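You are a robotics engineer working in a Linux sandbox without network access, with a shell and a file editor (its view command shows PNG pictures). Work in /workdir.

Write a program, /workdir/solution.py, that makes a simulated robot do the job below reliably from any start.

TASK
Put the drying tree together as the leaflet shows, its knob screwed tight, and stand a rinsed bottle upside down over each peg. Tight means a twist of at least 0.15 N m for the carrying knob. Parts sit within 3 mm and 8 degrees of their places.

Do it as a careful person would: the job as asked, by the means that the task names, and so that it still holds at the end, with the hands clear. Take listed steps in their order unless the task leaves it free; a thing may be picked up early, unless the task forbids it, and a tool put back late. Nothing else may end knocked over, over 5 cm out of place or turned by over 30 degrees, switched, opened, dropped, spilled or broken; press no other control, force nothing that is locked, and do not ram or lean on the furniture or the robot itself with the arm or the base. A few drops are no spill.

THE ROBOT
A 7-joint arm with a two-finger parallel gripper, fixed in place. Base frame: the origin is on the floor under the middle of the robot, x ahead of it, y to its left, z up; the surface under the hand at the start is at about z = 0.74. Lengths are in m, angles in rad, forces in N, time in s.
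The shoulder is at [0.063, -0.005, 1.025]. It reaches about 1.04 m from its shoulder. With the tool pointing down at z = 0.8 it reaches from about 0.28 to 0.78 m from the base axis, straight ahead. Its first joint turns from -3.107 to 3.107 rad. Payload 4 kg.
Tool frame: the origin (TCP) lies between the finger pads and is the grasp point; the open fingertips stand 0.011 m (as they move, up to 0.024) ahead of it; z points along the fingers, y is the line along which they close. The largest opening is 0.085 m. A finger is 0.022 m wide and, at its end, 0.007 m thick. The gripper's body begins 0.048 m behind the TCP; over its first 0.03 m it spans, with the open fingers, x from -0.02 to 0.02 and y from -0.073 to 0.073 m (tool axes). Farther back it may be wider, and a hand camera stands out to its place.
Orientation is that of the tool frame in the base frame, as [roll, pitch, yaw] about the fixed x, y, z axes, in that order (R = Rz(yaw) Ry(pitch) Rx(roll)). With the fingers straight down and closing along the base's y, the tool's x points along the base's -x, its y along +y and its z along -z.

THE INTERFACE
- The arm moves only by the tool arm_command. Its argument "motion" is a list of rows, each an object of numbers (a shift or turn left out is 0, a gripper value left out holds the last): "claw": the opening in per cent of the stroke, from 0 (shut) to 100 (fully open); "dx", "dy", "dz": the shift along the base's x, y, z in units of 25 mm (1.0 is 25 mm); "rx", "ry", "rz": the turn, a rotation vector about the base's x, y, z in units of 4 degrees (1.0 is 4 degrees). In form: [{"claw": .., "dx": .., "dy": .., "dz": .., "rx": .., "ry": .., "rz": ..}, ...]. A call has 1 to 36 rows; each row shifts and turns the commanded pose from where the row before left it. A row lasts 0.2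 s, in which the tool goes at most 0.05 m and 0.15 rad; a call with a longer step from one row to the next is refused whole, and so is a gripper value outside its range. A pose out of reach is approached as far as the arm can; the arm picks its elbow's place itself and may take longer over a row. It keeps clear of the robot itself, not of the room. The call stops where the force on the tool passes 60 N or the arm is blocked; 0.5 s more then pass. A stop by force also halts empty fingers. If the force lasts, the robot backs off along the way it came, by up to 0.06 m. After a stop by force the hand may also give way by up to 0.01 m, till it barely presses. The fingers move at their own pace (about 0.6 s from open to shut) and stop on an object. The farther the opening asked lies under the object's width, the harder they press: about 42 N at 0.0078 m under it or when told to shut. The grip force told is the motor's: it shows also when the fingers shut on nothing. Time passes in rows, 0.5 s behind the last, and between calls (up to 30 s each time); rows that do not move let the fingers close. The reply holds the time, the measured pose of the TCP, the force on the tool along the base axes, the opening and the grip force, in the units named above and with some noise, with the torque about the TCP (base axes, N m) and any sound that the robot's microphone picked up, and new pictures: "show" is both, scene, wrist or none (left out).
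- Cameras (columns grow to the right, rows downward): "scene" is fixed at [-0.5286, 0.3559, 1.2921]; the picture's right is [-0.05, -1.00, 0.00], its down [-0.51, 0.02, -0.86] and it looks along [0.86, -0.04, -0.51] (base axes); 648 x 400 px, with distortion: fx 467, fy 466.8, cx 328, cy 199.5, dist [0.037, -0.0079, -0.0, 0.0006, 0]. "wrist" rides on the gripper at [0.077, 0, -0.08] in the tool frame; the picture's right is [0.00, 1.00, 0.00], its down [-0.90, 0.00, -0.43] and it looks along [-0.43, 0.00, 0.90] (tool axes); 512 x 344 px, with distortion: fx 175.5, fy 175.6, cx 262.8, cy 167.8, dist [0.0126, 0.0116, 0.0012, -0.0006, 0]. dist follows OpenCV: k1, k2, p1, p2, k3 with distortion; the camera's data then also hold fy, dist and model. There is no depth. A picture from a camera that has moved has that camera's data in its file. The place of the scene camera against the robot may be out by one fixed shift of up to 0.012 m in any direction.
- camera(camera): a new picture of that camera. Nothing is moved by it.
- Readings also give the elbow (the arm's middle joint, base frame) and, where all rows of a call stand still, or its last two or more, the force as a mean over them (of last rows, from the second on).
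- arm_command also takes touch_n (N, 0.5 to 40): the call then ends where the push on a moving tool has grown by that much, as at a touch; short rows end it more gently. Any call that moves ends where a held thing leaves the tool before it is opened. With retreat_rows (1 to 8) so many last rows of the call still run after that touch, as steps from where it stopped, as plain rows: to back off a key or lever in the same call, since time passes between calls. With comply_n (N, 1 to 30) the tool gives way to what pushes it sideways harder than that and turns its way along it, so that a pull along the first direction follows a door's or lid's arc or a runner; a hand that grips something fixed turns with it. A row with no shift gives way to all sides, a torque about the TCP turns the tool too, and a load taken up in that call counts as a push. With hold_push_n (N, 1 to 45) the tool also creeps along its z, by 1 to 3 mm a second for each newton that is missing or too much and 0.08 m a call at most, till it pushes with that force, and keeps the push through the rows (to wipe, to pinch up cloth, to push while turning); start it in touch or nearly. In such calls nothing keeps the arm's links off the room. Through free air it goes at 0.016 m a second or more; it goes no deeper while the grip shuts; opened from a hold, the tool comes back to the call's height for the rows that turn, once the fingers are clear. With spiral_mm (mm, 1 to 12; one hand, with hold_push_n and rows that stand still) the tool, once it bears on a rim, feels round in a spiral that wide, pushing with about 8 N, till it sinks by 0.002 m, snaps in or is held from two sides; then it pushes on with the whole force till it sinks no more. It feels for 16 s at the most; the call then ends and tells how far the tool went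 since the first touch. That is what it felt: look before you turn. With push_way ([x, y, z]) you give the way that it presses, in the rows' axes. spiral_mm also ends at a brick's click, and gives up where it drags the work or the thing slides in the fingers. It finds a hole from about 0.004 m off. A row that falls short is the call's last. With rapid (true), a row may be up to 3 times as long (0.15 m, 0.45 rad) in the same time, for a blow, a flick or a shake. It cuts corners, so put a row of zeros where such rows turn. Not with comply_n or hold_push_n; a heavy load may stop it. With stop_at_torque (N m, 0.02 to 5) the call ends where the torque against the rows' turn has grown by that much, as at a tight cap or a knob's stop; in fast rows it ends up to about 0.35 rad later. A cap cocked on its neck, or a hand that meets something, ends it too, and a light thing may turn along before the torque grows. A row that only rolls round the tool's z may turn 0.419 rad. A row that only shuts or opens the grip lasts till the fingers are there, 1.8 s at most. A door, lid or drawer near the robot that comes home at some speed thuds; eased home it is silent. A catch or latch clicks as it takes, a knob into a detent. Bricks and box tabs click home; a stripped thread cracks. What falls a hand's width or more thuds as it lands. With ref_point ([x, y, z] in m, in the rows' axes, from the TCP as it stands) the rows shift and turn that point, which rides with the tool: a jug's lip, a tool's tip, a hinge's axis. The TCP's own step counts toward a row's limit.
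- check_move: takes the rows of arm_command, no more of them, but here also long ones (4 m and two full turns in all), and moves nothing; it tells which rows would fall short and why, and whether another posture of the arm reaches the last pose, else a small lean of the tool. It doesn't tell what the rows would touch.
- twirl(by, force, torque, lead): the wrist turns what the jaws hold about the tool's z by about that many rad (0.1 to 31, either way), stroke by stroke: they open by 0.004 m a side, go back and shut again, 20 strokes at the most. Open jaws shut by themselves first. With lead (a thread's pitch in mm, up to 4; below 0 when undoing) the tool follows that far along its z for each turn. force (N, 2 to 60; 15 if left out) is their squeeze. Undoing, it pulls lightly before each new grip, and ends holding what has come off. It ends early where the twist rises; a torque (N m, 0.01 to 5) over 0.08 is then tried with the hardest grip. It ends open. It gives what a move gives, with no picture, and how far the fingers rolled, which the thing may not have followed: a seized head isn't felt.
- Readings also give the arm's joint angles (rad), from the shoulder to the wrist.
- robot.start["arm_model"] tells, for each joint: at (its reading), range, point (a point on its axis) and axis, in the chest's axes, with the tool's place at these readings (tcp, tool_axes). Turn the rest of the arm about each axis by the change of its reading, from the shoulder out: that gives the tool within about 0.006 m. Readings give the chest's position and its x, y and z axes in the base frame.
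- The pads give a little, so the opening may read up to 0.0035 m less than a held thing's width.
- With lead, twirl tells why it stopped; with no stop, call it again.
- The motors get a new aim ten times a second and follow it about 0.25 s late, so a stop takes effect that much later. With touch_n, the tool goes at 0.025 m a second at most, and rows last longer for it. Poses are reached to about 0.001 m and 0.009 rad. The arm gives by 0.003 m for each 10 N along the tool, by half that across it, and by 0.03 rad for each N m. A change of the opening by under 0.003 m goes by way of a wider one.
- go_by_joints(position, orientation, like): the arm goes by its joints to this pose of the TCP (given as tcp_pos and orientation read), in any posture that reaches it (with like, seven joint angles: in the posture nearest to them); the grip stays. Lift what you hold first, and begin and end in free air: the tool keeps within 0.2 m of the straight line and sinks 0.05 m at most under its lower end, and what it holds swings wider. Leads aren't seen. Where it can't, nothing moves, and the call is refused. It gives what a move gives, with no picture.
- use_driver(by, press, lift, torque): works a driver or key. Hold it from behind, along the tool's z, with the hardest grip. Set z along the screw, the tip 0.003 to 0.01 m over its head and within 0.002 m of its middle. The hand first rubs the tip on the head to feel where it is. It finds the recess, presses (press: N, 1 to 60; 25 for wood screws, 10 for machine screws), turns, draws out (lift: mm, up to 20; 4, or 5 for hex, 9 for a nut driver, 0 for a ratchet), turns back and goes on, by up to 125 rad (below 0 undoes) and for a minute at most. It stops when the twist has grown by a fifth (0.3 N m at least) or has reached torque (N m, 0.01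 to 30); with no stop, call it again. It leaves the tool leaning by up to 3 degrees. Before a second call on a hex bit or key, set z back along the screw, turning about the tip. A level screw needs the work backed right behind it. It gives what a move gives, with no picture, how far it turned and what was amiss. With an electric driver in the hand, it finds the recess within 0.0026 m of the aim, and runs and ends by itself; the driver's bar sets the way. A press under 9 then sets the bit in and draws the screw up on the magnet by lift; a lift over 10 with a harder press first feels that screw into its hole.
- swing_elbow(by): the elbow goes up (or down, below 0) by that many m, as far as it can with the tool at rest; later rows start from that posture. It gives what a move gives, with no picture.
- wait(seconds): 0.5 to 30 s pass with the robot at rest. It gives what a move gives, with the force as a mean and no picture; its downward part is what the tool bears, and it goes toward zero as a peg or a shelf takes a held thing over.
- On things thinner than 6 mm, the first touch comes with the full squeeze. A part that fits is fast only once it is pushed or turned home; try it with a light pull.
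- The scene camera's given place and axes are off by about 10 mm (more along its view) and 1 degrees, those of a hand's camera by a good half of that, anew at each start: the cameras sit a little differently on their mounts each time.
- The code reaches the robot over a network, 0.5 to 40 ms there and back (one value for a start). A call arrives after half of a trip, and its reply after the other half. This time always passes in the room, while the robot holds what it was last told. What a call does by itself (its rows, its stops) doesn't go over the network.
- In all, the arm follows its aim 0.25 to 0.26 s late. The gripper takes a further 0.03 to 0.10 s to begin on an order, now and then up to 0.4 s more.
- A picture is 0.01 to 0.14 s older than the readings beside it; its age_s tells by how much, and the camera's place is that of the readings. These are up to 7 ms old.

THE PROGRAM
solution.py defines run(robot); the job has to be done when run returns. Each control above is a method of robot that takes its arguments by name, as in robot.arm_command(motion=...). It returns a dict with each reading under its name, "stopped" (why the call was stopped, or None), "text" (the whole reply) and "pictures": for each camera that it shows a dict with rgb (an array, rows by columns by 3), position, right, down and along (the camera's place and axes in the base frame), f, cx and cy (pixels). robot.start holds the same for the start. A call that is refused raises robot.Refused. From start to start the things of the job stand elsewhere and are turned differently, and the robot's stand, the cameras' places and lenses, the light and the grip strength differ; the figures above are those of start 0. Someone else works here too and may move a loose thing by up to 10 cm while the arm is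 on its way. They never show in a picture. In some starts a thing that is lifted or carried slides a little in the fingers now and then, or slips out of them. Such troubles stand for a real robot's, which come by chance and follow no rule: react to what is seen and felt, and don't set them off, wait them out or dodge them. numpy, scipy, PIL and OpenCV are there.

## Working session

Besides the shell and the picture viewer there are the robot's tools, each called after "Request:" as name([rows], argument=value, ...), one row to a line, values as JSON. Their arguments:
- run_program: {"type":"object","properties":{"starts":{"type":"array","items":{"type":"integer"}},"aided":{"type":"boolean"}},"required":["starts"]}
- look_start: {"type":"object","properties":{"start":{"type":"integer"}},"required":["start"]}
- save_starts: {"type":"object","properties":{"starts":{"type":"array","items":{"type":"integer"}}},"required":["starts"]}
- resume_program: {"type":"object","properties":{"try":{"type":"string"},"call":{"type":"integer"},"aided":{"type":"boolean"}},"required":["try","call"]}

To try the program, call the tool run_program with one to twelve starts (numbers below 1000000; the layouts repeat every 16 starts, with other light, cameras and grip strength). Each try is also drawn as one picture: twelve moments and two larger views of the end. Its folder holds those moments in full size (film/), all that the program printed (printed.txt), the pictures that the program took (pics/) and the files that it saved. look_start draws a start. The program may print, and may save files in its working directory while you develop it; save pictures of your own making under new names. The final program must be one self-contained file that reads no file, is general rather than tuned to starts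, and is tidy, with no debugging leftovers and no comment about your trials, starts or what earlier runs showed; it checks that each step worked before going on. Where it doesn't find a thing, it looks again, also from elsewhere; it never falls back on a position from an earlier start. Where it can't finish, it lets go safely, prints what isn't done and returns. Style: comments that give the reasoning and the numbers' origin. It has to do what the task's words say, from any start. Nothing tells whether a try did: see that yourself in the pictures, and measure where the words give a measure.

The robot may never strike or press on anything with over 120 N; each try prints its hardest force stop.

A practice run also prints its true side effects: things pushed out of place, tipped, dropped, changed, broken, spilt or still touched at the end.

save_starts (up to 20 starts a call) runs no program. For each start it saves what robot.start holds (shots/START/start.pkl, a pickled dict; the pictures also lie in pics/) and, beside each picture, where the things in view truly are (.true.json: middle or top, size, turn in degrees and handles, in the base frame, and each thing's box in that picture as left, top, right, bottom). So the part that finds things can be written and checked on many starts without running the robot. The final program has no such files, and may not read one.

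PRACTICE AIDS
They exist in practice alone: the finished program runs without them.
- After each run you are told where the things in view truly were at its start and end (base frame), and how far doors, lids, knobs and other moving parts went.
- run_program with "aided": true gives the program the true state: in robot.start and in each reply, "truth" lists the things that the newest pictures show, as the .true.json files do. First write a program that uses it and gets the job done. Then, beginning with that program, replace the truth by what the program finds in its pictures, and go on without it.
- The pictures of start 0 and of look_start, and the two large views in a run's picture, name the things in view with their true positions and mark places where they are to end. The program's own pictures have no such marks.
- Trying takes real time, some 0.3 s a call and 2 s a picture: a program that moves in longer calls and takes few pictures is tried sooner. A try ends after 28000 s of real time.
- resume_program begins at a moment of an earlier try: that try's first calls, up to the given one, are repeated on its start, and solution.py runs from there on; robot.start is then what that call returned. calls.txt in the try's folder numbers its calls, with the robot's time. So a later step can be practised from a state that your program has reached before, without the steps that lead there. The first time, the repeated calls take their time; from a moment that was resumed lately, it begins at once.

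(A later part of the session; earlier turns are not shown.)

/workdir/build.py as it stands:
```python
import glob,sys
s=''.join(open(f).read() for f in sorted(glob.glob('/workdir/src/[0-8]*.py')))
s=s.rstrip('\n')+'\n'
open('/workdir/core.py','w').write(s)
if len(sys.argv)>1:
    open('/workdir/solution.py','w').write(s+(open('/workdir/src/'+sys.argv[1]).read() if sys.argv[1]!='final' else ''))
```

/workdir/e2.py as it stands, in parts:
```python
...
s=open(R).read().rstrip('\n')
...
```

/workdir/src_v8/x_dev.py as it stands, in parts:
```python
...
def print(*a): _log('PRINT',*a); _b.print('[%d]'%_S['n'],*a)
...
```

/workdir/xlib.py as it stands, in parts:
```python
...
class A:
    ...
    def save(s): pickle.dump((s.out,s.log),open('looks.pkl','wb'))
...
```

```bash
cd /workdir && sed -n 1130,1660p solution.py
```

```text
TOUCH = 3  # N; the least that stands clear of the force reading's noise


class Scout:
    """Moves the hand through free air, and keeps the world up to date."""

    def __init__(self, robot):
        self.arm = Arm(robot)
        self.eye = Eye(robot.start["pictures"]["wrist"]["rgb"])
        self.world = World(Chain(robot.start))
        self.things = self.world.things
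        self.dish = None
        self.tree_moved = False
        self.knocks = 0
        self.unsure_near = None  # where things may no longer be as they were seen
        self.overviews = []  # the latest pictures of wide stretches of the bench

    def travel(self, goal, T):
        """Go to the tool pose T, in the posture goal, by a free route."""
        arm = self.arm
        if norm(difference(arm.T, T)[:3]) < 0.02 and abs(goal - arm.q).max() < 0.3:
            arm.line(T)
            return
        way = self.world.route(arm.q, goal, arm.width)
        # In legs short enough for the arm to go straight from joints to joints.
        stops = [q for a, b in itertools.pairwise(way) if abs(b - a).max() > 1e-6
                 for q in np.linspace(a, b, 2 + int(abs(b - a)[:6].max() / 0.9))[1:]]
        for q in stops:
            self.leg(q, T if q is stops[-1] else None)

    def leg(self, q, T=None, splits=2):
        """Go straight in the joints to q. The robot may find no way for a long
        leg and yet one for each half of it."""
        arm, chain = self.arm, self.world.chain
        came_from = arm.T, arm.q
        try:
            arm.by_joints(chain.forward(q[None])[0][0] if T is None else T, q)
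        except Refusal:
            if splits == 0:
                raise
            self.leg((arm.q + q) / 2, None, splits - 1)
            self.leg(q, T, splits - 1)
        except Knock:
            # Back the way it came, and never again to where the hand would
            # have been 60 mm farther on.
            self.knocks += 1
            rest = q - arm.q
            ahead = chain.forward(arm.q[None] + rest * 0.06 / max(norm(rest * LEVER), 0.06))[0][0]
            self.world.unseen.append((*apply(ahead, np.outer((0, -0.2), UP)), 0.04))
            arm.by_joints(*came_from)
            raise

    def rise(self, height):
        """Straight up to this height over the bench, if the tool is lower."""
        arm = self.arm
        if arm.T[2, 3] < TABLE + height:
            arm.line(shifted(arm.T, UP * (TABLE + height - arm.T[2, 3])), step=0.014)

    def look(self):
        view, held = View(self.arm.picture(), self.eye), self.world.held
        if held:
            held.T = view.tool @ self.world.hold
            view.behind_load = view.cover(self.dish, [held]) < 1
        return view

    def look_from(self, point, side, tilt=0.0):
        """A picture from about this place, or none if the hand cannot go there."""
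        options = [(hand_pose(point + UP * up + self.world.room.back * back, side + turn, tilt),
                    10 * (up + abs(back)) + abs(turn))
                   for up in (0, 0.04) for back in (0, -0.05, 0.05) for turn in (0, -0.4, 0.4)]
        poses, costs = map(np.array, zip(*options))
        try:
            i, q = self.world.choose(poses, 0, self.arm.width, self.arm.q, costs)
            self.travel(q, poses[i])
        except Refusal:
            return []
        return [self.look()]

    def sides(self, point, turns):
        """Stations over a point, the camera turned by these angles from the
        bench's back, in the order that suits the wrist."""
        sense = np.sign(self.arm.q[6]) * DEG
        return [(point, bearing(self.world.room.back) + sense * turn) for turn in turns]

    def match(self, thing, views):
        """View.match, over several pictures."""
        counts, shares = np.transpose([view.match(thing, self.things) for view in views])
        return counts.sum(), counts @ shares / max(counts.sum(), 1)

    def refit(self, thing, views, spread):
        """Fit a thing to edges up to 10 px off, and to near ones only, since a
        sleeve's dark bore can draw its outline off. The closer fit stays."""
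        was, fits = thing.T, []
        for reaches in ((10, 6, 3, 2), (4, 3, 2)):
            thing.T = was
            self.eye.fit([(thing, views, spread)], self.things, reaches, creases=False)
            fits.append((sum(view.closeness(thing, self.things) for view in views), thing.T))
        thing.T = max(fits, key=lambda fit: fit[0])[1]

    def agrees(self, thing, view, share=0.7):
        count, found = view.match(thing, self.things)
        return count >= 20 and found >= share

    def look_round(self):
        """Pictures to all sides from where the hand starts, which is known to
        be free. It draws in, since the camera stands 0.11 m out from it, and
        keeps off the robot's mast on the left."""
        arm, shoulder = self.arm, self.world.chain.shoulder
        views = [self.look()]
        self.rise(CLEAR)
        out = min(bearing(arm.T[:3, 3] - shoulder), 65 * DEG)
        point = (shoulder + 0.42 * heading(out)) * (1, 1, 0) + UP * (TABLE + CLEAR)
        for turn in np.sign(arm.q[6]) * np.array([90, 0, -90]) * DEG:
            arm.line(hand_pose(point, out + turn, 20 * DEG * (turn == 0)))
            views.append(self.look())
        return views

    def look_along(self, views, from_end, height):
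        """Add a picture from so far from the bench's right end, and map the
        room anew: what has not been seen counts as blocked."""
        room = self.world.room = Room(views)
        spot = room.spot(room.ends[1] - from_end, 0.19, height)
        views += self.look_from(spot, bearing(room.back), 15 * DEG)
        self.world.room = Room(views)

    def viewing(self):
        """The tool's height for looking round; a load hangs up to 0.1 m lower."""
        return VIEWING + 0.1 * bool(self.world.held)

    def stations(self, near):
        """Places to look from, all over the bench, the nearest to a point first."""
        room = self.world.room
        alongs = np.arange(room.ends[1] - 0.18, room.ends[0] + 0.1, -0.22)
        ahead = bearing(room.back)
        places = [(room.spot(along, depth, self.viewing()), ahead + turn * DEG, tilt * DEG)
                  for along in alongs
                  for depth, turn, tilt in ((0.18, 0, 15), (0.14, 80, 0), (0.22, -80, 0))]
        return sorted(places, key=lambda place: norm(place[0][:2] - near[:2]))

    def find_dish(self, views):
        """Find the dish and measure it from several sides. The first time,
        that also tells how the camera sits on the hand."""
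        room, known = self.world.room, self.eye.calibrated
        near = (self.dish if known else self.arm).T[:3, 3]
        for station in self.stations(near)[:8]:
            # Others move a thing by 0.1 m at most.
            places = [at for at in room.round_patches(views) if not known or norm(at - near) < 0.15]
            if places:
                if self.dish is None:
                    self.dish = Thing(DISH, pose(places[0]))
                    self.things.append(self.dish)
                self.move_tree(shifted(self.dish.T, places[0] - self.dish.T[:3, 3]))
                views = self.circle_dish()
                if len(views) >= 3 and self.measure_dish(views):
                    self.tree_moved = False
                    return views
            views = views[-1:] + self.look_from(*station)
        raise Trouble("the drip dish was not found")

    def post_in_view(self):
        return len(self.tree()) == 1 and not self.world.held

    def circle_dish(self):
        """Steps of 67.5 degrees spread the views evenly over the post's faces,
        so that they do not bias its turn. The fingers stay 27 mm over it."""
        room, place = self.world.room, self.dish.T[:3, 3]
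        height = 0.2 if self.post_in_view() else self.viewing()
        stations = self.sides(place + UP * height, (101, 34, -34, -101))
        if not self.eye.calibrated:  # the camera's own turn shows only from off the post's axis
            stations += [(place + UP * VIEWING + 0.04 * room.back + along * room.right,
                          bearing(room.back), 15 * DEG) for along in (0.2, -0.17)]
        return [view for station in stations for view in self.look_from(*station)]

    def refind_dish(self):
        """Rise clear of the tree, wherever it is now, and look for it."""
        was = self.dish.T
        self.rise(self.viewing())
        stations = self.sides(was[:3, 3] + UP * self.viewing(), (90, -90))
        try:
            self.find_dish([view for station in stations for view in self.look_from(*station)])
        except Trouble:
            self.move_tree(was)
            raise

    def tree(self):
        return [self.dish] + [thing for thing in self.things if thing.place]

    def move_tree(self, T):
        """The dish has the pose T; what is on it has gone along."""
        move = T @ inverse(self.dish.T)
        for thing in self.tree():
            thing.T = move @ thing.T

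    def fit_tree(self, views, spread, reaches, **options):
        was = self.dish.T
        self.eye.fit([(self.dish, views, spread)], self.things, reaches, **options)
        found, self.dish.T = self.dish.T, was
        self.move_tree(found)

    def measure_dish(self, views):
        first = not self.eye.calibrated
        self.fit_tree(views, STANDING, (14, 10, 6, 4, 3), mount=first, creases=False)
        counts, shares = np.transpose([view.match(self.dish, self.things) for view in views])
        found = np.sum(counts >= 20) >= 3 and shares[counts >= 20].min() >= 0.6
        if first:
            self.eye.calibrated, self.eye.mount = found, self.eye.mount if found else np.eye(4)
            for view in views:
                view.place()
        if found:
            if self.post_in_view():
                self.dish.T = squared(self.dish.T, POST_TOP, views[:4])
            else:
                self.eye.fit_turn(self.tree(), views, self.things)
            self.fit_tree(views, (*STANDING[:5], 0.05), (4, 3, 2, 2), mount=first)
            self.fit_stars(views)
        return found

    def fit_stars(self, views):
        stars = [thing for thing in self.tree() if thing.shape.paint == "green"]
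        for star in stars:
            self.eye.fit([(star, views, SEATED)], self.things, (7, 4, 2, 2), creases=False)
        return stars

    def see_tree(self, *views):
        """Refit the dish and the stars on it, and see that they have not moved.
        If they had, hardly any of their outline would lie on an edge."""
        before = {thing: thing.T for thing in self.tree()}
        self.fit_tree(views, (0.002, 0.002, 1e-4, 1e-4, 1e-4, 0.005), (6, 4, 2, 2))
        marks = [self.dish] + self.fit_stars(views)
        counts, shares = np.transpose([self.match(thing, views) for thing in marks])
        shift = norm(self.dish.T[:3, 3] - before[self.dish][:3, 3])
        share = counts @ shares / max(counts.sum(), 1)
        # At a slant, 1 mm of error in height makes 3 mm in distance. Such a
        # picture only serves as a check.
        slanted = views[0].tool[2, 2] > -np.cos(40 * DEG)
        if counts.sum() < 40 or share < 0.6 or slanted:
            for thing, T in before.items():
                thing.T = T
        if counts.sum() >= 40 and (share < 0.35 or shift > 0.005):
            self.tree_moved = True
            raise Trouble("the dish is no longer where it was")

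    def missing(self):
        return [shape for shape, count in KIT if len(self.world.all(shape)) < count]

    def detect(self, views):
        """Add the missing parts that two or more of these pictures agree on.
        A print on a leaflet is flat and small, and the other kit's parts have
        other outlines, so these fail."""
        for shape in self.missing():
            guesses = [(score, T, view) for view in views for score, T in view.guesses(shape)]
            for _, T, view in sorted(guesses, key=lambda guess: -guess[0])[:50]:
                thing = Thing(shape, T)
                if shape in self.missing() and self.could_be(thing):
                    if self.confirm(thing, view, views) and self.could_be(thing):
                        self.things.append(thing)

    def could_be(self, thing):
        """On the bench, and not where one of its kind is known to be?"""
        return self.world.room.on_bench(thing.middle(), -0.01) and all(
            norm(other.middle() - thing.middle()) > 0.028 for other in self.world.all(thing.shape))

    def confirm(self, thing, view, views):
        """Fit a guess from one picture to the others."""
        fits = []
        # A footprint hardly tells end from end.
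        for thing.T in [thing.T, thing.reversed()] if thing.lies() else [thing.T]:
            self.eye.fit([(thing, [view], RESTING)], self.things, (8, 5, 3), creases=False)
            if not self.agrees(thing, view, 0.5):
                continue
            seen_in = sorted(views, key=lambda v: -v.match(thing, self.things)[0])[:4]
            self.refit(thing, seen_in, RESTING)
            good = [v for v in seen_in if self.agrees(thing, v)]
            # A strip of white paper or floor can have four fifths of a lying
            # sleeve's outline, in the odd picture.
            strip = thing.shape is SLEEVE and thing.lies()
            if len(good) >= 2 and not (strip and self.match(thing, seen_in)[1] < 0.8):
                fits.append((sum(v.closeness(thing, self.things) for v in good), thing.T, good))
        if fits:
            _, thing.T, good = max(fits, key=lambda fit: fit[0])
            self.settle(thing, good)
        return bool(fits)

    def settle(self, thing, views):
        """Height and lean are measured poorly. So a part that seems to rest
        nearly flat is taken to do just that, unless it fits worse by a tenth."""
        was, share, axis = thing.T, self.match(thing, views)[1], thing.T[:3, 2]
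        for tilt, height, _ in thing.shape.rests:
            if abs(lean(was) - tilt) < 8 * DEG:
                flat = np.cos(tilt) * UP + np.sin(tilt) * heading(bearing(axis))
                lift = UP * (TABLE + height - was[2, 3])
                thing.T = nudged(was, np.r_[lift, np.cross(axis, flat)])
                self.refit(thing, views, LYING if tilt == 90 * DEG else STANDING)
                if self.match(thing, views)[1] < share - 0.1:
                    thing.T = was

    def review(self, views):
        """Strike off the loose parts that these pictures should show and do
        not. If they have only been nudged, they are found again at once."""
        for thing in [thing for thing in self.things if thing not in self.tree()]:
            counts, shares = np.transpose([view.match(thing, self.things) for view in views])
            if np.sum(counts >= 30) >= 2 and shares[counts >= 30].max() < 0.65:
                self.things.remove(thing)

    def search(self, near, views=(), most=9):
        """Look near a point, and farther for as long as a part is missing."""
        views, self.unsure_near = list(views), None
        for station in self.stations(near)[:most]:
            fresh = self.look_from(*station) if len(views) < 3 or self.missing() else []
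            views += fresh
            if fresh and len(views) >= 3:
                self.review(views[-3:])
                self.detect(views[-8:])
        self.overviews = (self.overviews + views)[-16:]

    def survey(self):
        """Find the bench, the dish and all the parts."""
        self.arm.claw(STROKE)
        views = self.look_round()
        for from_end in (0.55, 0.25):
            self.look_along(views, from_end, CLEAR)
        views += self.find_dish(views)
        for view in views:
            view.place()
        for from_end in (0.88, 0.16):
            self.look_along(views, from_end, VIEWING)
        self.detect(views[-8:])
        self.search(self.dish.T[:3, 3], views)

    def track(self, thing, views, spread=SEEN, least=0.6):
        """Refit a thing in new pictures. Tells whether it is still about there."""
        was = thing.T
        self.refit(thing, views, spread)
        count, share = self.match(thing, views)
        if count < 12 or share < least:
            thing.T = was
        return thing.T is not was

    def lose(self, thing, why):
        """Strike a part off; it will be looked for anew."""
        self.things.remove(thing)
        self.unsure_near = thing.middle()
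        raise Trouble(f"the {thing.shape.name} {why}")

# --------------------------------------------------------------------------
# Handling
# --------------------------------------------------------------------------

# Once a part is on its post, rubbing pushes with up to 3 N (then the dish
# slides), and that is no reason to stop.
RUBBING = 6
MISHAPS = 2  # with one grip; then the part is put down, which also frees the view


class Place:
    """Where one part belongs: at a point in the axes of the part that bears
    it, down a post or peg that ends at the height top."""

    def __init__(self, shape, base, point, top):
        self.shape, self.base, self.point = shape, base, np.array(point)
        self.depth = top - point[2]
        self.shifts = 0  # how often a part has been moved on the bench for it
        self.catches = 0  # how often its part has not gone down
        self.reseatings = 0  # how often its part has been set down anew

    def seats(self):
        """The part's pose there, in all the ways in which it may be turned."""
        seat = upright(self.base.T @ pose(self.point))
        return np.array([seat @ yawed(angle * DEG)
                         for angle in np.arange(0, 360, 360 / (self.shape.turns or 48))])

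    def offset(self, thing):
        return thing.middle() - Thing(self.shape, self.seats()[0]).middle()

    def holds(self, thing):
        """A part that is down on its post or peg has less play than the task's
        3 mm and 8 degrees; one that is not is off by far more. Pictures may
        add 3 mm."""
        turn = min(norm(difference(seat, thing.T)[3:]) for seat in self.seats())
        return (norm(self.offset(thing)) < 0.006 and
                (turn if self.shape.paint == "green" else lean(thing.T)) < 8 * DEG)


class Hand(Scout):
    """Takes parts and puts them down, looking before and after each step."""

    def __init__(self, robot):
        super().__init__(robot)
        self.grip, self.mishaps = None, 0  # and how many there have been with it
        # The held part's pose in tool axes, as gripped or after the last slide;
        # the pose that fitted the picture best then, and how well.
        self.first_hold = self.seeming_hold = self.first_score = None
        self.taken = None  # how it lay, and the tool's pose and posture there

    @contextmanager
    def dip(self):
        """Whatever happens down there, the hand comes straight up again."""
        top = self.arm.T[2, 3]
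        try:
            yield
        finally:
            self.rise(top - TABLE)

    def hover(self, T):
        """How far a part with this pose has to be lifted: off the post, if need be."""
        on_post = norm((T - self.dish.T)[:2, 3]) < 0.02
        return max(HOVER, on_post * (TABLE + STUD_TOP + 0.02 - T[2, 3]))

    def way(self, thing, place):
        """A grip that takes a part to a place, and the posture over it; or none.
        The turn of a sleeve's bore shows only when it stands."""
        if not (thing.shape is SLEEVE and thing.lies()):
            with suppress(Refusal):
                return self.world.plan(thing, *grips(thing), self.hover(thing.T),
                                       place.seats(), place.depth + HEADROOM)
        return None

    def pick(self, place):
        """A loose part for this place and its way there; or none. One that is
        in the way there goes first; then far ones, while the tree leaves the
        most ways open."""
        world = self.world
        loose = sorted(world.all(place.shape, mounted=False), key=lambda thing: (
            norm(place.offset(thing)) > 0.07,
            world.doubt * world.dice.random() - norm(thing.middle() - world.chain.shoulder)))
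        return next(((thing, *way) for thing in loose if (way := self.way(thing, place))), None)

    def see_loose(self, thing, view):
        """Measure a loose part from over it, and see that the plan still holds."""
        planned = thing.T
        if not self.track(thing, [view]):
            self.lose(thing, "is no longer where it was")
        self.settle(thing, [view])
        change = difference(planned, thing.T)
        if norm(change[:3]) > 0.01 or norm(change[3:]) > 8 * DEG:
            self.unsure_near = thing.middle()
            raise Trouble(f"the {thing.shape.name} has moved")

    def note_bumps(self):
        """Something is in the way under one fingertip or the other. Keep clear
        of both places until a grip has worked."""
        arm = self.arm
        for y in np.array([-1, 1]) * (arm.width / 2 + 0.0035):
            tip = apply(arm.T, np.array([0, y, fingertip(arm.width)]))
            self.world.bumps.append((tip - 0.02 * UP, tip - 0.004 * UP, 0.006))

    def take(self, thing, grip, q):
        """Grip a part and lift it."""
        arm, world, shape = self.arm, self.world, thing.shape
        hover = UP * self.hover(thing.T)
        arm.claw(opening(grip))
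        self.travel(q, shifted(thing.T @ grip.pose, hover))
        view = self.look()
        if thing.place:  # little of it shows among its neighbours
            self.see_tree(view)
        else:
            self.see_loose(thing, view)
        T = thing.T @ grip.pose
        if shape is SLEEVE and not thing.lies():
            thing.T = squared(thing.T, length(SLEEVE), [view])
        if not arm.can_reach(T):
            raise Trouble(f"the arm cannot reach the {shape.name} that way")
        arm.line(shifted(T, hover))
        with self.dip():
            # A touch in the last 3 mm is a tip on the tray, and does no harm.
            if not arm.line(T, touch_n=TOUCH) and arm.T[2, 3] > T[2, 3] + 0.003:
                self.note_bumps()
                self.unsure_near = thing.middle()
                raise Trouble(f"the hand touched something on its way to the {shape.name}")
            arm.claw(0)
            if abs(arm.width - grip.width) > 0.005:
                arm.claw(opening(grip))
                self.unsure_near = thing.middle()
                raise Trouble(f"the fingers did not close on the {shape.name}")
            thing.place, world.bumps = None, []
            # Closing pads centre the part and set its axis square to them.
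            hold = inverse(arm.T) @ thing.T
            point, axis = apply(inverse(arm.T), T[:3, 3]), hold[:3, 2]
            hold = pose(point * (1, 0, 1), np.cross(axis, axis * (1, 0, 1))) @ shifted(hold, -point)
            world.held, world.hold, self.first_hold = thing, hold, hold
            self.grip, self.taken, self.mishaps = grip, (arm.T @ hold, T, q), 0
            self.first_score, self.seeming_hold = self.fit_held(self.look(), hold, 0.004, 0.07, 8)
        self.check_grip()

    def check_grip(self):
        """See that the part is still between the fingers. The opening may read
        up to 3.5 mm under its width."""
        arm, world, thing = self.arm, self.world, self.world.held
        if thing and (arm.reply["stopped"] or arm.width < self.grip.width - 0.004):
            arm.claw(0)
            if arm.width < 0.003:
                thing.T, world.held = arm.T @ world.hold, None
                self.rise(0.15)  # clear of it, however it has landed
                self.lose(thing, "slipped out of the fingers")

    def fit_held(self, view, hold, slide=0.001, swing=0.012, reach=4):
        """Fit the held part, which can slide and swing between the pads, may
        roll about the stretch that is gripped, and hardly moves in any other
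        way. Gives the fit's score and the part's pose in tool axes."""
        thing, tool = self.world.held, view.tool
        thing.T = tool @ hold
        # The spread about the TCP in tool axes, carried over to the part's origin.
        lever, axis = thing.T[:3, 3] - tool[:3, 3], thing.T[:3, 2]
        M = np.kron(np.eye(2), tool[:3, :3])
        M[:3, 3:] = np.cross(tool[:3, :3].T, lever).T
        spread = M * (slide, 0.0005, slide, 0.008, swing, 0.008)
        roll = 0.05 * np.r_[np.cross(axis, lever), axis]
        reaches = [r for r in (12, 8, 4, 3, 2, 2) if r <= reach]
        self.eye.fit([(thing, [view], spread @ spread.T + np.outer(roll, roll))],
                     self.things, reaches)
        return view.closeness(thing, self.things), inverse(tool) @ thing.T

    def see_held(self, view):
        """Measure how the part sits in the fingers. So near the lens, a small
        error of the camera's place looks like a slide. So slides are measured
        against the picture taken on gripping, and believed only where they fit
        clearly better; a swing only where it fits better still."""
        world, seeming = self.world, self.seeming_hold
        # A few points find some edge wherever they are laid: it takes 25 to
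        # tell a slide, and 60 to tell a swing from one.
        count = view.match(world.held, self.things)[0]
        if count < 25:
            return
        score = self.fit_held(view, seeming)[0]
        if score < max(self.first_score - 0.1, 0.5):
            slides = [pose((x, 0, z)) for x, z in [(0, 0), (0, 0.008), (0.008, 0), (-0.008, 0)]]
            swings = [pose(turn=(0, angle * DEG, 0)) for angle in (7, -7, 15, -15)]
            bar = max(score + 0.12, 0.5)
            searches = [(slides, 0.012), (slides + swings, 0.1)]
            for starts, swing in searches if count > 60 else searches[:1]:
                slid = max((self.fit_held(view, start @ seeming, 0.006, swing, 12)
```

```bash
cd /workdir && sed -n 1660,2060p solution.py
```

```text
                slid = max((self.fit_held(view, start @ seeming, 0.006, swing, 12)
                            for start in starts), key=lambda fit: fit[0])
                if slid[0] > bar:
                    score, self.seeming_hold = slid
                    bar = score + 0.04
            if self.seeming_hold is not seeming:
                self.first_hold = self.first_hold @ inverse(seeming) @ self.seeming_hold
        if score > 0.4:
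            world.hold = self.fit_held(view, self.first_hold)[1]
        world.held.T = view.tool @ world.hold
        if score <= 0.4:
            raise Trouble(f"the {world.held.shape.name} does not show in the fingers as it should")

    def release(self):
        thing = self.world.held
        thing.T, self.world.held = self.arm.T @ self.world.hold, None
        self.arm.claw(opening(self.grip))

    def set_down(self, seats=None):
        """Put the held part down in one of these poses, or as it lay before;
        failing that, take the hand back to where it gripped, which was free."""
        arm, world = self.arm, self.world
        rest, T, q = self.taken
        if seats is None:
            turns = range(0, 360, 15) if world.held.shape.turns == 0 else [0]
            seats = np.array([rest @ yawed(turn * DEG) for turn in turns])
        poses, hover = seats @ inverse(world.hold), self.hover(rest)
        with suppress(Refusal):
            i, q = world.choose(poses, hover, opening(self.grip), arm.q, 1 + poses[:, 2, 2])
            T = poses[i]
        self.travel(q, shifted(T, UP * hover))
        with self.dip():
            if arm.line(shifted(T, UP * 0.005), touch_n=TOUCH):
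                arm.line(shifted(T, UP * -0.005), step=0.001, touch_n=TOUCH)
            self.check_grip()
            self.release()

    def lies_free(self, thing):
        """Whether a part lies where it can be gripped in the usual way."""
        grip = grips(thing)[0]
        with suppress(Refusal):
            self.world.choose(thing.T @ grip.pose, HOVER, opening(grip), self.arm.q)
            return thing.lies()
        return False

    def spare_seats(self, thing):
        """Sets of poses on bare spots of the bench from which a part can be
        taken in the usual way, or will be a step nearer to that."""
        shape, world = thing.shape, self.world
        spots = [spot for spot in world.room.bare_spots(self.overviews)
                 if 0.35 < norm((spot - world.chain.shoulder)[:2]) < 0.75 and
                 all(norm((spot - other.middle())[:2]) > 0.09 for other in self.things)]
        spots.sort(key=lambda spot: norm(spot - thing.middle()) + world.doubt * world.dice.random())
        standing = [np.eye(4)] + [Thing(shape, np.eye(4)).reversed()] * (shape is SLEEVE)
        lying = [pose(UP * height, (0, tilt, 0)) @ pose(-UP * length(shape) / 2, UP * roll * DEG)
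                 for tilt, height, _ in shape.rests if tilt == 90 * DEG
                 for roll in range(0, 360, 60)]
        # A knob or bottle is laid down, so that it cannot topple. But if a bottle
        # could be gripped as it lies, the trouble is at its peg: held from
        # above, it gets to any.
        stand = shape.turns or shape is BOTTLE and self.lies_free(thing)
        for rests in [standing, lying] if stand else [lying]:
            if rests and spots:
                yield np.array([pose(spot, UP * turn * DEG) @ rest for spot in spots[:4]
                                for turn in range(0, 360, 30) for rest in rests])

    def shift(self, shape):
        """No such part can be put into the tree from where it is: move one to
        a bare spot first."""
        world = self.world
        for thing in sorted(world.all(shape, mounted=False), key=lambda _: world.dice.random()):
            for seats, (grip, costs) in itertools.product(self.spare_seats(thing),
                                                          makeshift_grips(thing)):
                try:
                    grip, q = world.plan(thing, grip, costs, self.hover(thing.T), seats, HOVER)
                except Refusal:
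                    continue
                self.take(thing, grip, q)
                self.set_down(seats)
                if lean(thing.T) > 135 * DEG and shape is SLEEVE:  # its ends are alike
                    thing.T = thing.reversed()
                return
        for thing in world.all(shape, mounted=False):  # things may lie otherwise than they seemed
            self.unsure_near, world.bumps = thing.middle(), []
        raise Trouble(f"no {shape.name} that can be gripped was found")

    def force(self):
        """The mean force on the tool at rest; it is good to 0.3 N."""
        return np.array(self.arm.call("wait", seconds=0.5)["mean force"])

    def engaged(self):
        """Whether the held part is on its post, and not on top of it: lifted
        by a hair and moved sideways, it then meets the post."""
        arm, T = self.arm, self.arm.T
        across = heading(bearing(T[:3, 1]))  # the pads bear this way best
        pushes = []
        for side in (1, -1):
            arm.line(shifted(T, 0.0015 * UP + 0.0022 * side * across))
            pushes.append(-self.force() @ across)
        arm.line(T)
        return pushes[0] - pushes[1] > 1.5

    def put(self, place):
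        """Slide the held part down its post or peg, and let go."""
        arm, world, thing = self.arm, self.world, self.world.held
        name, top = thing.shape.name, place.depth
        i, q = world.choose(place.seats() @ inverse(world.hold), top + HEADROOM,
                            opening(self.grip), arm.q)
        # A square bore has 6 degrees of play either way, and the turns of bore
        # and post are each known to about 1. After two catches, try to either side.
        twist = yawed((0, 0, 4, -4)[place.catches % 4] * DEG * bool(thing.shape.turns))

        def aim(height):
            return shifted(place.seats()[i] @ twist @ inverse(world.hold), UP * height)

        def measure():
            self.check_grip()
            view = self.look()
            self.see_held(view)
            self.see_tree(view)
            return difference(aim(0), arm.T)

        def lower(start, aside):
            """In stages, since each takes out what the one before went astray;
            the square post begins 16 mm under the top. The last one creeps."""
            stages = [(z, 0.005) for z in top - np.array([0.006, 0.013, 0.026])
                      if 0.003 < z < start]
            for z, step in stages + [(0.003, 0.005), (-0.001, 0.001)]:
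                limit = RUBBING if arm.T[2, 3] < aim(top - 0.022)[2, 3] else TOUCH
                if not arm.line(shifted(aim(z), aside), step=step, touch_n=limit):
                    break

        self.travel(q, aim(top + HEADROOM))
        with self.dip():
            for _ in range(5):
                off = measure()
                if norm(off[:2]) < 0.002 and off[2] < top + 0.013 and norm(off[3:]) < 2 * DEG:
                    break
                arm.line(aim(top + 0.01), step=0.01, touch_n=TOUCH)
            else:
                raise Trouble(f"the {name} could not be lined up")
            unloaded, aside = np.array(arm.reply["mean force"]), np.zeros(3)
            for catch in range(7):
                lower(off[2], aside)
                off = measure()
                push = (arm.reply["mean force"] - unloaded) * (1, 1, 0)
                # A held part's height is known to some 3 mm. The knob goes only
                # 8 mm down its stud, so there the hand feels for it as well.
                if off[2] < 0.005 and (top > 0.02 or self.engaged()):
                    break
                # Give way to a post that pushes sideways. On a flat end, feel
                # round in steps of about a bore's play.
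                if norm(push) > 1:
                    aside = off[:3] * (1, 1, 0) + 0.001 * push / norm(push)
                else:
                    aside = 0.0005 * (2 + catch // 2) * heading(catch * 144 * DEG)
                arm.line(shifted(aim(max(off[2], 0) + 0.002), aside))
            else:
                # The part has been pushed about, and the tree may have been:
                # the one is taken anew, and the other measured anew.
                place.catches += 1
                self.mishaps, self.tree_moved = MISHAPS, True
                raise Trouble(f"the {name} caught {1000 * off[2]:.0f} mm over its seat")
            self.release()
            thing.T, thing.place = place.seats()[i] @ twist, place

    def sits(self, thing, views, least=0.5):
        """Whether these pictures show a part in its place."""
        was = thing.T
        if not (self.track(thing, views, PEGGED if thing.shape is BOTTLE else SEATED, least) and
                thing.place.holds(thing)):
            thing.T = was
        return thing.T is not was

    def inspect(self, thing):
        """See that a part has stayed in its place. Where the picture from
        here leaves doubt, look from three more sides."""
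        view = self.look()
        self.see_tree(view)
        if not self.sits(thing, [view]):
            self.judge(thing)

    def look_over(self, point):
        stations = self.sides(point * (1, 1, 0) + UP * (TABLE + VIEWING), (110, 0, -110))
        views = [view for station in stations for view in self.look_from(*station)]
        if not views:
            raise Trouble("the hand cannot get over the tree")
        self.see_tree(*views)
        return views

    def judge(self, thing):
        views = self.look_over(thing.middle())
        if self.sits(thing, views):
            return
        if not self.track(thing, views, RESTING):
            self.lose(thing, "is not to be seen in its place")
        if not thing.place.holds(thing):
            thing.place = None
            raise Trouble(f"the {thing.shape.name} does not sit right")


# --------------------------------------------------------------------------
# The job
# --------------------------------------------------------------------------

ATTEMPTS = 14  # for each step
KNOCKS = 2  # in all; then the room is not as it was seen, and the work ends
SHIFTS = 6  # for one place; a part may have to be freed first and stood up then
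TWIST = 0.25  # N m; 0.15 is asked for, and the wrist's reading is noisy
LEAD = 1.25  # mm a turn, as for an M8 stud


class Job(Hand):

    def __init__(self, robot):
        super().__init__(robot)
        self.home = self.arm.T
        self.tight = self.knob_jammed = False
        self.vain_searches = 0

    def persist(self, step, *arguments):
        """Do a step. After a trouble, find out how things stand and try anew,
        with other grips and ways. Tells whether the step was done."""
        for attempt in range(ATTEMPTS):
            if self.knocks >= KNOCKS:
                break
            self.world.doubt = 0.15 * attempt
            try:
                self.check_grip()
                if self.world.held and (self.mishaps >= MISHAPS or self.grip.makeshift):
                    self.lay_aside(self.world.held)
                if self.tree_moved:
                    self.refind_dish()
                step(*arguments)
                return True
            except Trouble as trouble:
                self.mishaps += 1
                print(f"Trouble: {trouble}")
        return False

    def lay_aside(self, thing):
        self.set_down()
        if thing.shape is KNOB and thing.lies():  # its ends look much alike
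            thing.T = thing.reversed()

    def occupant(self, place):
        return next((thing for thing in self.things if thing.place is place), None)

    def recover(self, place):
        """Find out how things lie after a mishap. A part that went missing
        near its place may have dropped into it."""
        near, seat = self.unsure_near, place.seats()[0]
        if place.shape in self.missing() and norm((near - seat[:3, 3])[:2]) < 0.04:
            views = self.look_over(seat[:3, 3])
            thing = Thing(place.shape, seat)
            thing.place = place
            if not self.occupant(place) and self.sits(thing, views, 0.7):
                self.things.append(thing)
        self.search(near)

    def fetch(self, place):
        """Get a part for this place into the hand."""
        world, shape = self.world, place.shape
        if not world.all(shape, mounted=False) and self.vain_searches < 2:
            self.search(self.dish.T[:3, 3], most=24)
            self.vain_searches += not world.all(shape, mounted=False)
        while not (choice := self.pick(place)):
            if place.shifts == SHIFTS:
                raise Trouble(f"the {shape.name} cannot be brought to its place")
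            self.shift(shape)
            place.shifts += 1
        self.take(*choice)

    def fill(self, place):
        """Bring a part to its place, from wherever the last attempt ended."""
        world = self.world
        if self.unsure_near is not None and not world.held:
            self.recover(place)
        if not world.held and not self.occupant(place):
            self.fetch(place)
        if world.held:
            self.put(place)
        self.inspect(self.occupant(place))

    def tighten(self, place):
        """Screw the knob down, the hand in line with the post."""
        arm, world = self.arm, self.world
        if not self.occupant(place):
            self.fill(place)
        knob = self.occupant(place)
        grip, costs = grips(knob)
        poses = upright(knob.T) @ grip.pose[costs == 0]
        i, q = world.choose(poses, 0.04, opening(grip), arm.q)
        arm.claw(opening(grip))
        self.travel(q, shifted(poses[i], UP * 0.04))
        self.see_knob(knob)
        T = shifted(poses[i], (self.dish.T - poses[i])[:3, 3] * (1, 1, 0))
        with self.dip():
            arm.line(shifted(T, UP * 0.025))
            if not arm.line(T, touch_n=TOUCH):
                raise Trouble("the hand touched something on its way to the knob")
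            if self.knob_jammed:  # back to the start of the thread
                arm.call("twirl", by=-7, force=20, lead=-LEAD)
            # The thread takes 38 rad, and a call gives some 15.
            for _ in range(5):
                stopped = arm.call("twirl", by=31, force=20, torque=TWIST, lead=LEAD)["stopped"]
                if abs(arm.q[2]) > 0.5 and arm.width > KNOB.width:  # the strokes let the elbow sink
                    with suppress(Refusal):
                        arm.call("swing_elbow", by=0.3)
                if stopped:
                    break
            knob.T = shifted(knob.T, UP * (arm.T[2, 3] - T[2, 3]))
            arm.claw(opening(grip))
        # From above its height is known to some 2 mm. One that has jammed
        # stops within a turn, 6 mm high.
        proud = self.see_knob(knob)
        firm = "rose to the torque" in (stopped or "")
        self.tight, self.knob_jammed = firm and proud < 0.004, firm and proud >= 0.004
        if not self.tight:
            raise Trouble(f"the knob is not tight, {1000 * proud:.0f} mm over its seat ({stopped})")

    def see_knob(self, knob):
        """See that the knob is on its stud, and how far it has yet to go down."""
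        view = self.look()
        self.see_tree(view)
        if not self.track(knob, [view], (0.0005, 0.0005, 0.005, 0.008, 0.008, FREE), 0.4):
            self.judge(knob)
        home = STACK[-1][1] - THREAD
        knob.place.point[2] = np.clip(knob.T[2, 3] - TABLE, home, home + THREAD)
        return knob.T[2, 3] - TABLE - home

    def pegs(self, star):
        """A star's pegs. The hand comes at them best from the left or right,
        so the one behind goes first, while it is still free there, and then
        the one in front."""
        out = heading(bearing(star.T[:3, 3] - self.world.chain.shoulder))
        places = [Place(BOTTLE, star, (x, y, DISC_TOP), PEG_TOP) for x, y, _ in star.shape.grips]
        return sorted(places, key=lambda place: -abs(star.T[:3, :3] @ place.point @ out + 0.003))

    def finish(self, pegs):
        """Look at the bottles from above, and put right what is not."""
        for place in pegs:
            if not self.occupant(place):
                self.fill(place)
        views = self.look_over(self.dish.T[:3, 3])
        bottles = [self.occupant(place) for place in pegs]
        for thing in bottles:
            if self.match(thing, views)[0] >= 40 and not self.sits(thing, views):
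                self.judge(thing)
        # A bottle's 2.8 mm of play use up nearly all of the 3 mm allowed, and
        # these pictures are good to 0.5 mm. One near the edge is set down anew,
        # before the next tier is begun.
        for thing, place in zip(bottles[-4:], pegs[-4:]):
            if norm(place.offset(thing)[:2]) > 0.0022 and place.reseatings < 2:
                place.reseatings += 1
                if way := self.way(thing, place):
                    self.take(thing, *way)
                    return self.finish(pegs)

    def work(self):
        """The leaflet's steps in their order. Each rests on the one before,
        except that one bottle does not depend on another."""
        if not self.persist(self.survey):
            return
        places = [Place(shape, self.dish, (0, 0, height), STUD_TOP) for shape, height in STACK]
        steps = [(self.fill, place) for place in places] + [(self.tighten, places[-1])]
        if not all(self.persist(*step) for step in steps):
            return
        pegs = []
        for star in [self.occupant(place) for place in places[::2]]:
            for place in self.pegs(star):
                pegs.append(place)
                self.persist(self.fill, place)
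            self.persist(self.finish, pegs)

    def withdraw(self):
        """Let go of anything that is held, and go back to over where the hand began."""
        if self.world.held:
            self.set_down()
        self.rise(VIEWING)
        if self.world.room:
            self.look_from(self.home[:3, 3] * (1, 1, 0) + UP * (TABLE + CLEAR),
                           bearing(self.home[:3, 0]))

    def report(self):
        undone = [f"{count - len(self.world.all(shape, mounted=True))} x {shape.name} not in place"
                  for shape, count in KIT if len(self.world.all(shape, mounted=True)) < count]
        undone += ["knob not tight"] * (not self.tight) + ["hand not empty"] * bool(self.world.held)
        print("Not done: " + "; ".join(undone) if undone else "The tree and its bottles are up.")


def run(robot):
    job = Job(robot)
    job.work()
    # The dish need not be looked for any more, and a held part has to be put
    # down even after knocks.
    job.tree_moved, job.knocks = False, min(job.knocks, KNOCKS - 1)
    job.persist(job.withdraw)
    job.report()
```

```bash
cd /workdir && python3 -c "
from PIL import Image
n=['057','060','067','070','075','082']
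ims=[Image.open('runs/032_start28084/pics/%s_wrist.png'%k) for k in n]
W=Image.new('RGB',(512*3,344*2))
for i,m in enumerate(ims): W.paste(m,(512*(i%3),344*(i//3)))
W.save('v_28084.png')"
```

```text
(no output)
```

View /workdir/v_28084.png

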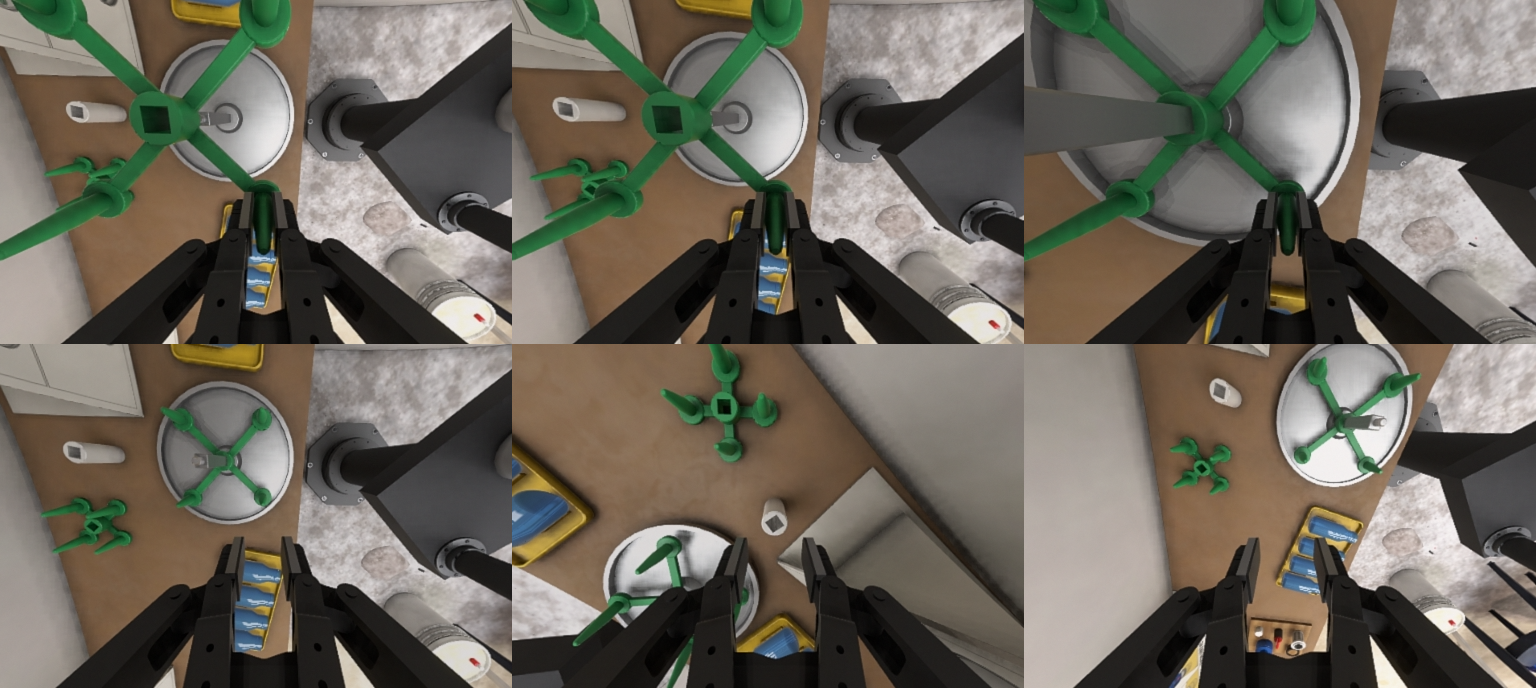

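```bash
cd /workdir && python3 -c "
from PIL import Image
import glob
n=['04_140s','05_186s','06_251s','11_1009s']
ims=[Image.open('runs/032_start28084/film/%s.png'%k).convert('RGB') for k in n]
w,h=ims[0].size; print(w,h)
W=Image.new('RGB',(w*2,h*2))
for i,m in enumerate(ims): W.paste(m,(w*(i%2),h*(i//2)))
W.save('v_28084b.png')"; sed -n 60,100p runs/032_start28084/calls.txt | tr '\n' ';'; cat runs/032_start28084/pics/075_wrist.json | head -c 900
```

```text
640 400
60 154.3 s arm_command;61 157.6 s arm_command;62 159.1 s arm_command;63 166.9 s go_by_joints;64 167.6 s arm_command;65 170.2 s go_by_joints;66 171.7 s arm_command;67 175.3 s go_by_joints;68 176.0 s arm_command;69 178.8 s arm_command;70 186.2 s go_by_joints;71 186.9 s arm_command;72 187.1 s check_move;73 187.8 s arm_command;74 191.6 s arm_command;75 192.9 s arm_command;76 193.6 s arm_command;77 195.4 s arm_command;78 197.9 s go_by_joints;79 199.2 s go_by_joints;80 199.9 s arm_command;81 201.7 s arm_command;82 202.4 s arm_command;83 204.1 s arm_command;84 205.0 s arm_command;85 206.1 s arm_command;86 210.0 s arm_command;87 211.6 s arm_command;88 212.3 s arm_command;89 213.5 s arm_command;90 216.2 s arm_command;91 216.9 s arm_command;92 218.8 s arm_command;93 225.6 s go_by_joints;94 226.3 s arm_command;95 226.8 s check_move;96 227.5 s arm_command;97 231.3 s arm_command;98 232.3 s arm_command;99 233.0 s arm_command;100 234.9 s arm_command;{"position": [0.5391, 0.5678, 0.983], "right": [1.0, -0.0017, 0.0034], "down": [-0.0025, -0.9646, 0.2637], "along": [0.0029, -0.2637, -0.9646], "f": 175.5, "cx": 262.8, "cy": 167.8, "fy": 175.6, "dist": [0.0126, 0.0116, 0.0012, -0.0006, 0], "model": "radial", "age_s": 0.036}
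```

View /workdir/v_28084b.png

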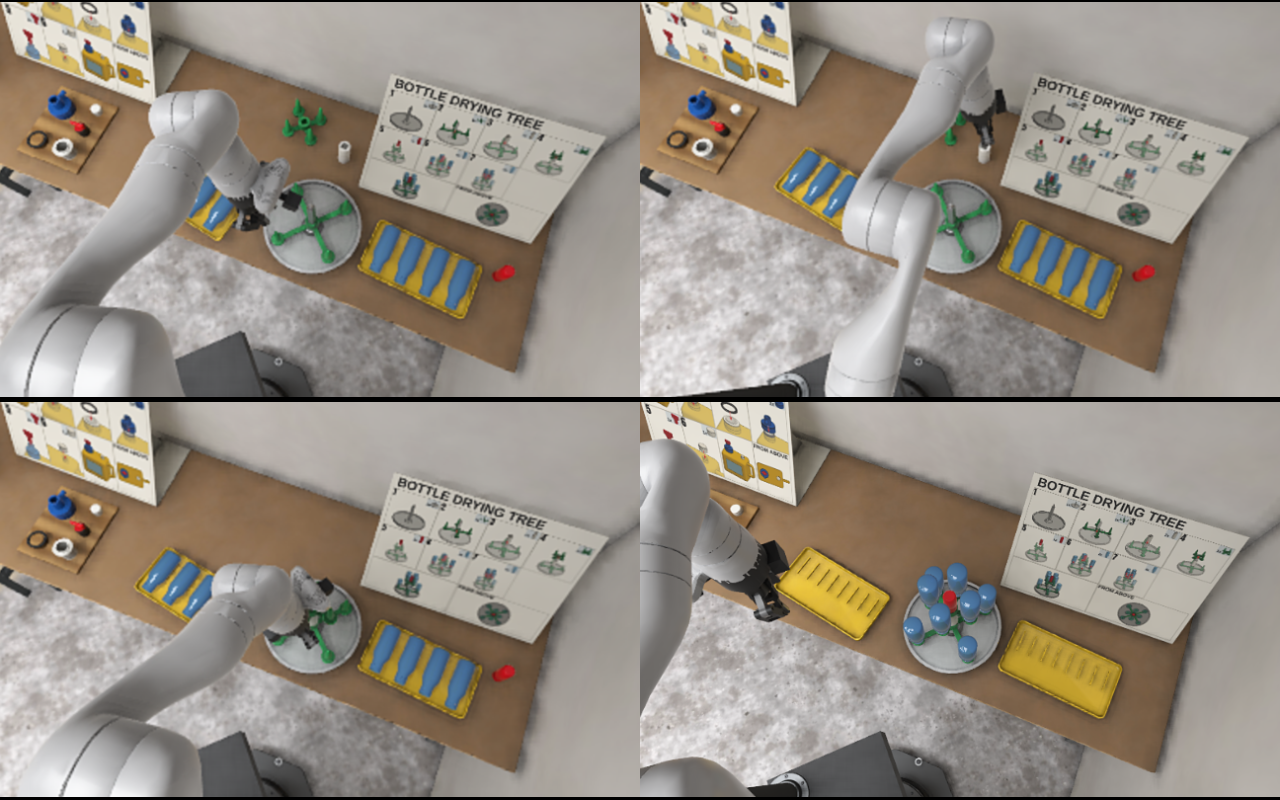

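```bash
cd /workdir && python3 build.py >/dev/null; cat h1.py | head -60; python3 -c "
import cv2,numpy as np
f=lambda k:cv2.imread('runs/032_start28084/film/%s.png'%k,0).astype(np.float32)
a=f('04_140s')
for k in ['03_110s','05_186s','06_251s','11_1009s']:
    b=f(k)
    for name,(y0,y1,x0,x1) in dict(left=(75,140,385,450),right=(125,190,530,600),other=(0,60,20,140)).items():
        s,_=cv2.phaseCorrelate(a[y0:y1,x0:x1].copy(),b[y0:y1,x0:x1].copy(),cv2.createHanningWindow((x1-x0,y1-y0),cv2.CV_32F))
        print(k,name,np.round(s,2),end=' | ')
    print()
"; ls -la solution.py; md5sum solution.py runs/032_start28084/solution.py
```

```text
from dv import *
import glob,sys
SH={x.name:x for x in NAMES.values()}
def reply(run,n):
    r=pickle.load(open(f'runs/{run}/r_{n:03d}.pkl','rb')); r['pictures']['wrist']['rgb']=cv2.imdecode(r['pictures']['wrist']['rgb'],1); return r
def load(run,n,tag='*'):
    L=sorted(glob.glob(f'runs/{run}/st_*_{tag}.pkl'),key=lambda f:abs(int(f.split('st_')[-1][:3])-n-0.1))
    s=pickle.load(open(L[0],'rb')); r=reply(run,n)
    eye=Eye(r['pictures']['wrist']['rgb']); eye.gains=s['gains']; eye.mount=s['mount']; eye.calibrated=True
    v=View(r,eye); things=[];held=None
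    for nm,T,m,h in s['things']:
        t=Thing(SH[nm],T); t.place=m or None; things.append(t)
        if h: held=t; t.T=v.tool@s['hold']
    return s,eye,v,things,held
03_110s left [ 0.02 -0.  ] | 03_110s right [0.   0.02] | 03_110s other [-0.02 -0.  ] | 
05_186s left [ 2.28 -1.11] | 05_186s right [2.85 0.04] | 05_186s other [0.02 0.02] | 
06_251s left [ 2.3  -1.11] | 06_251s right [2.84 0.02] | 06_251s other [-0.    0.02] | 
11_1009s left [ 2.65 -1.12] | 11_1009s right [2.27 0.23] | 11_1009s other [0.02 0.03] | 
-rw-r--r-- 1 agent agent 100367 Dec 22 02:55 solution.py
1c189afd10d01c3fc6b2756f36826748  solution.py
1c189afd10d01c3fc6b2756f36826748  runs/032_start28084/solution.py
```

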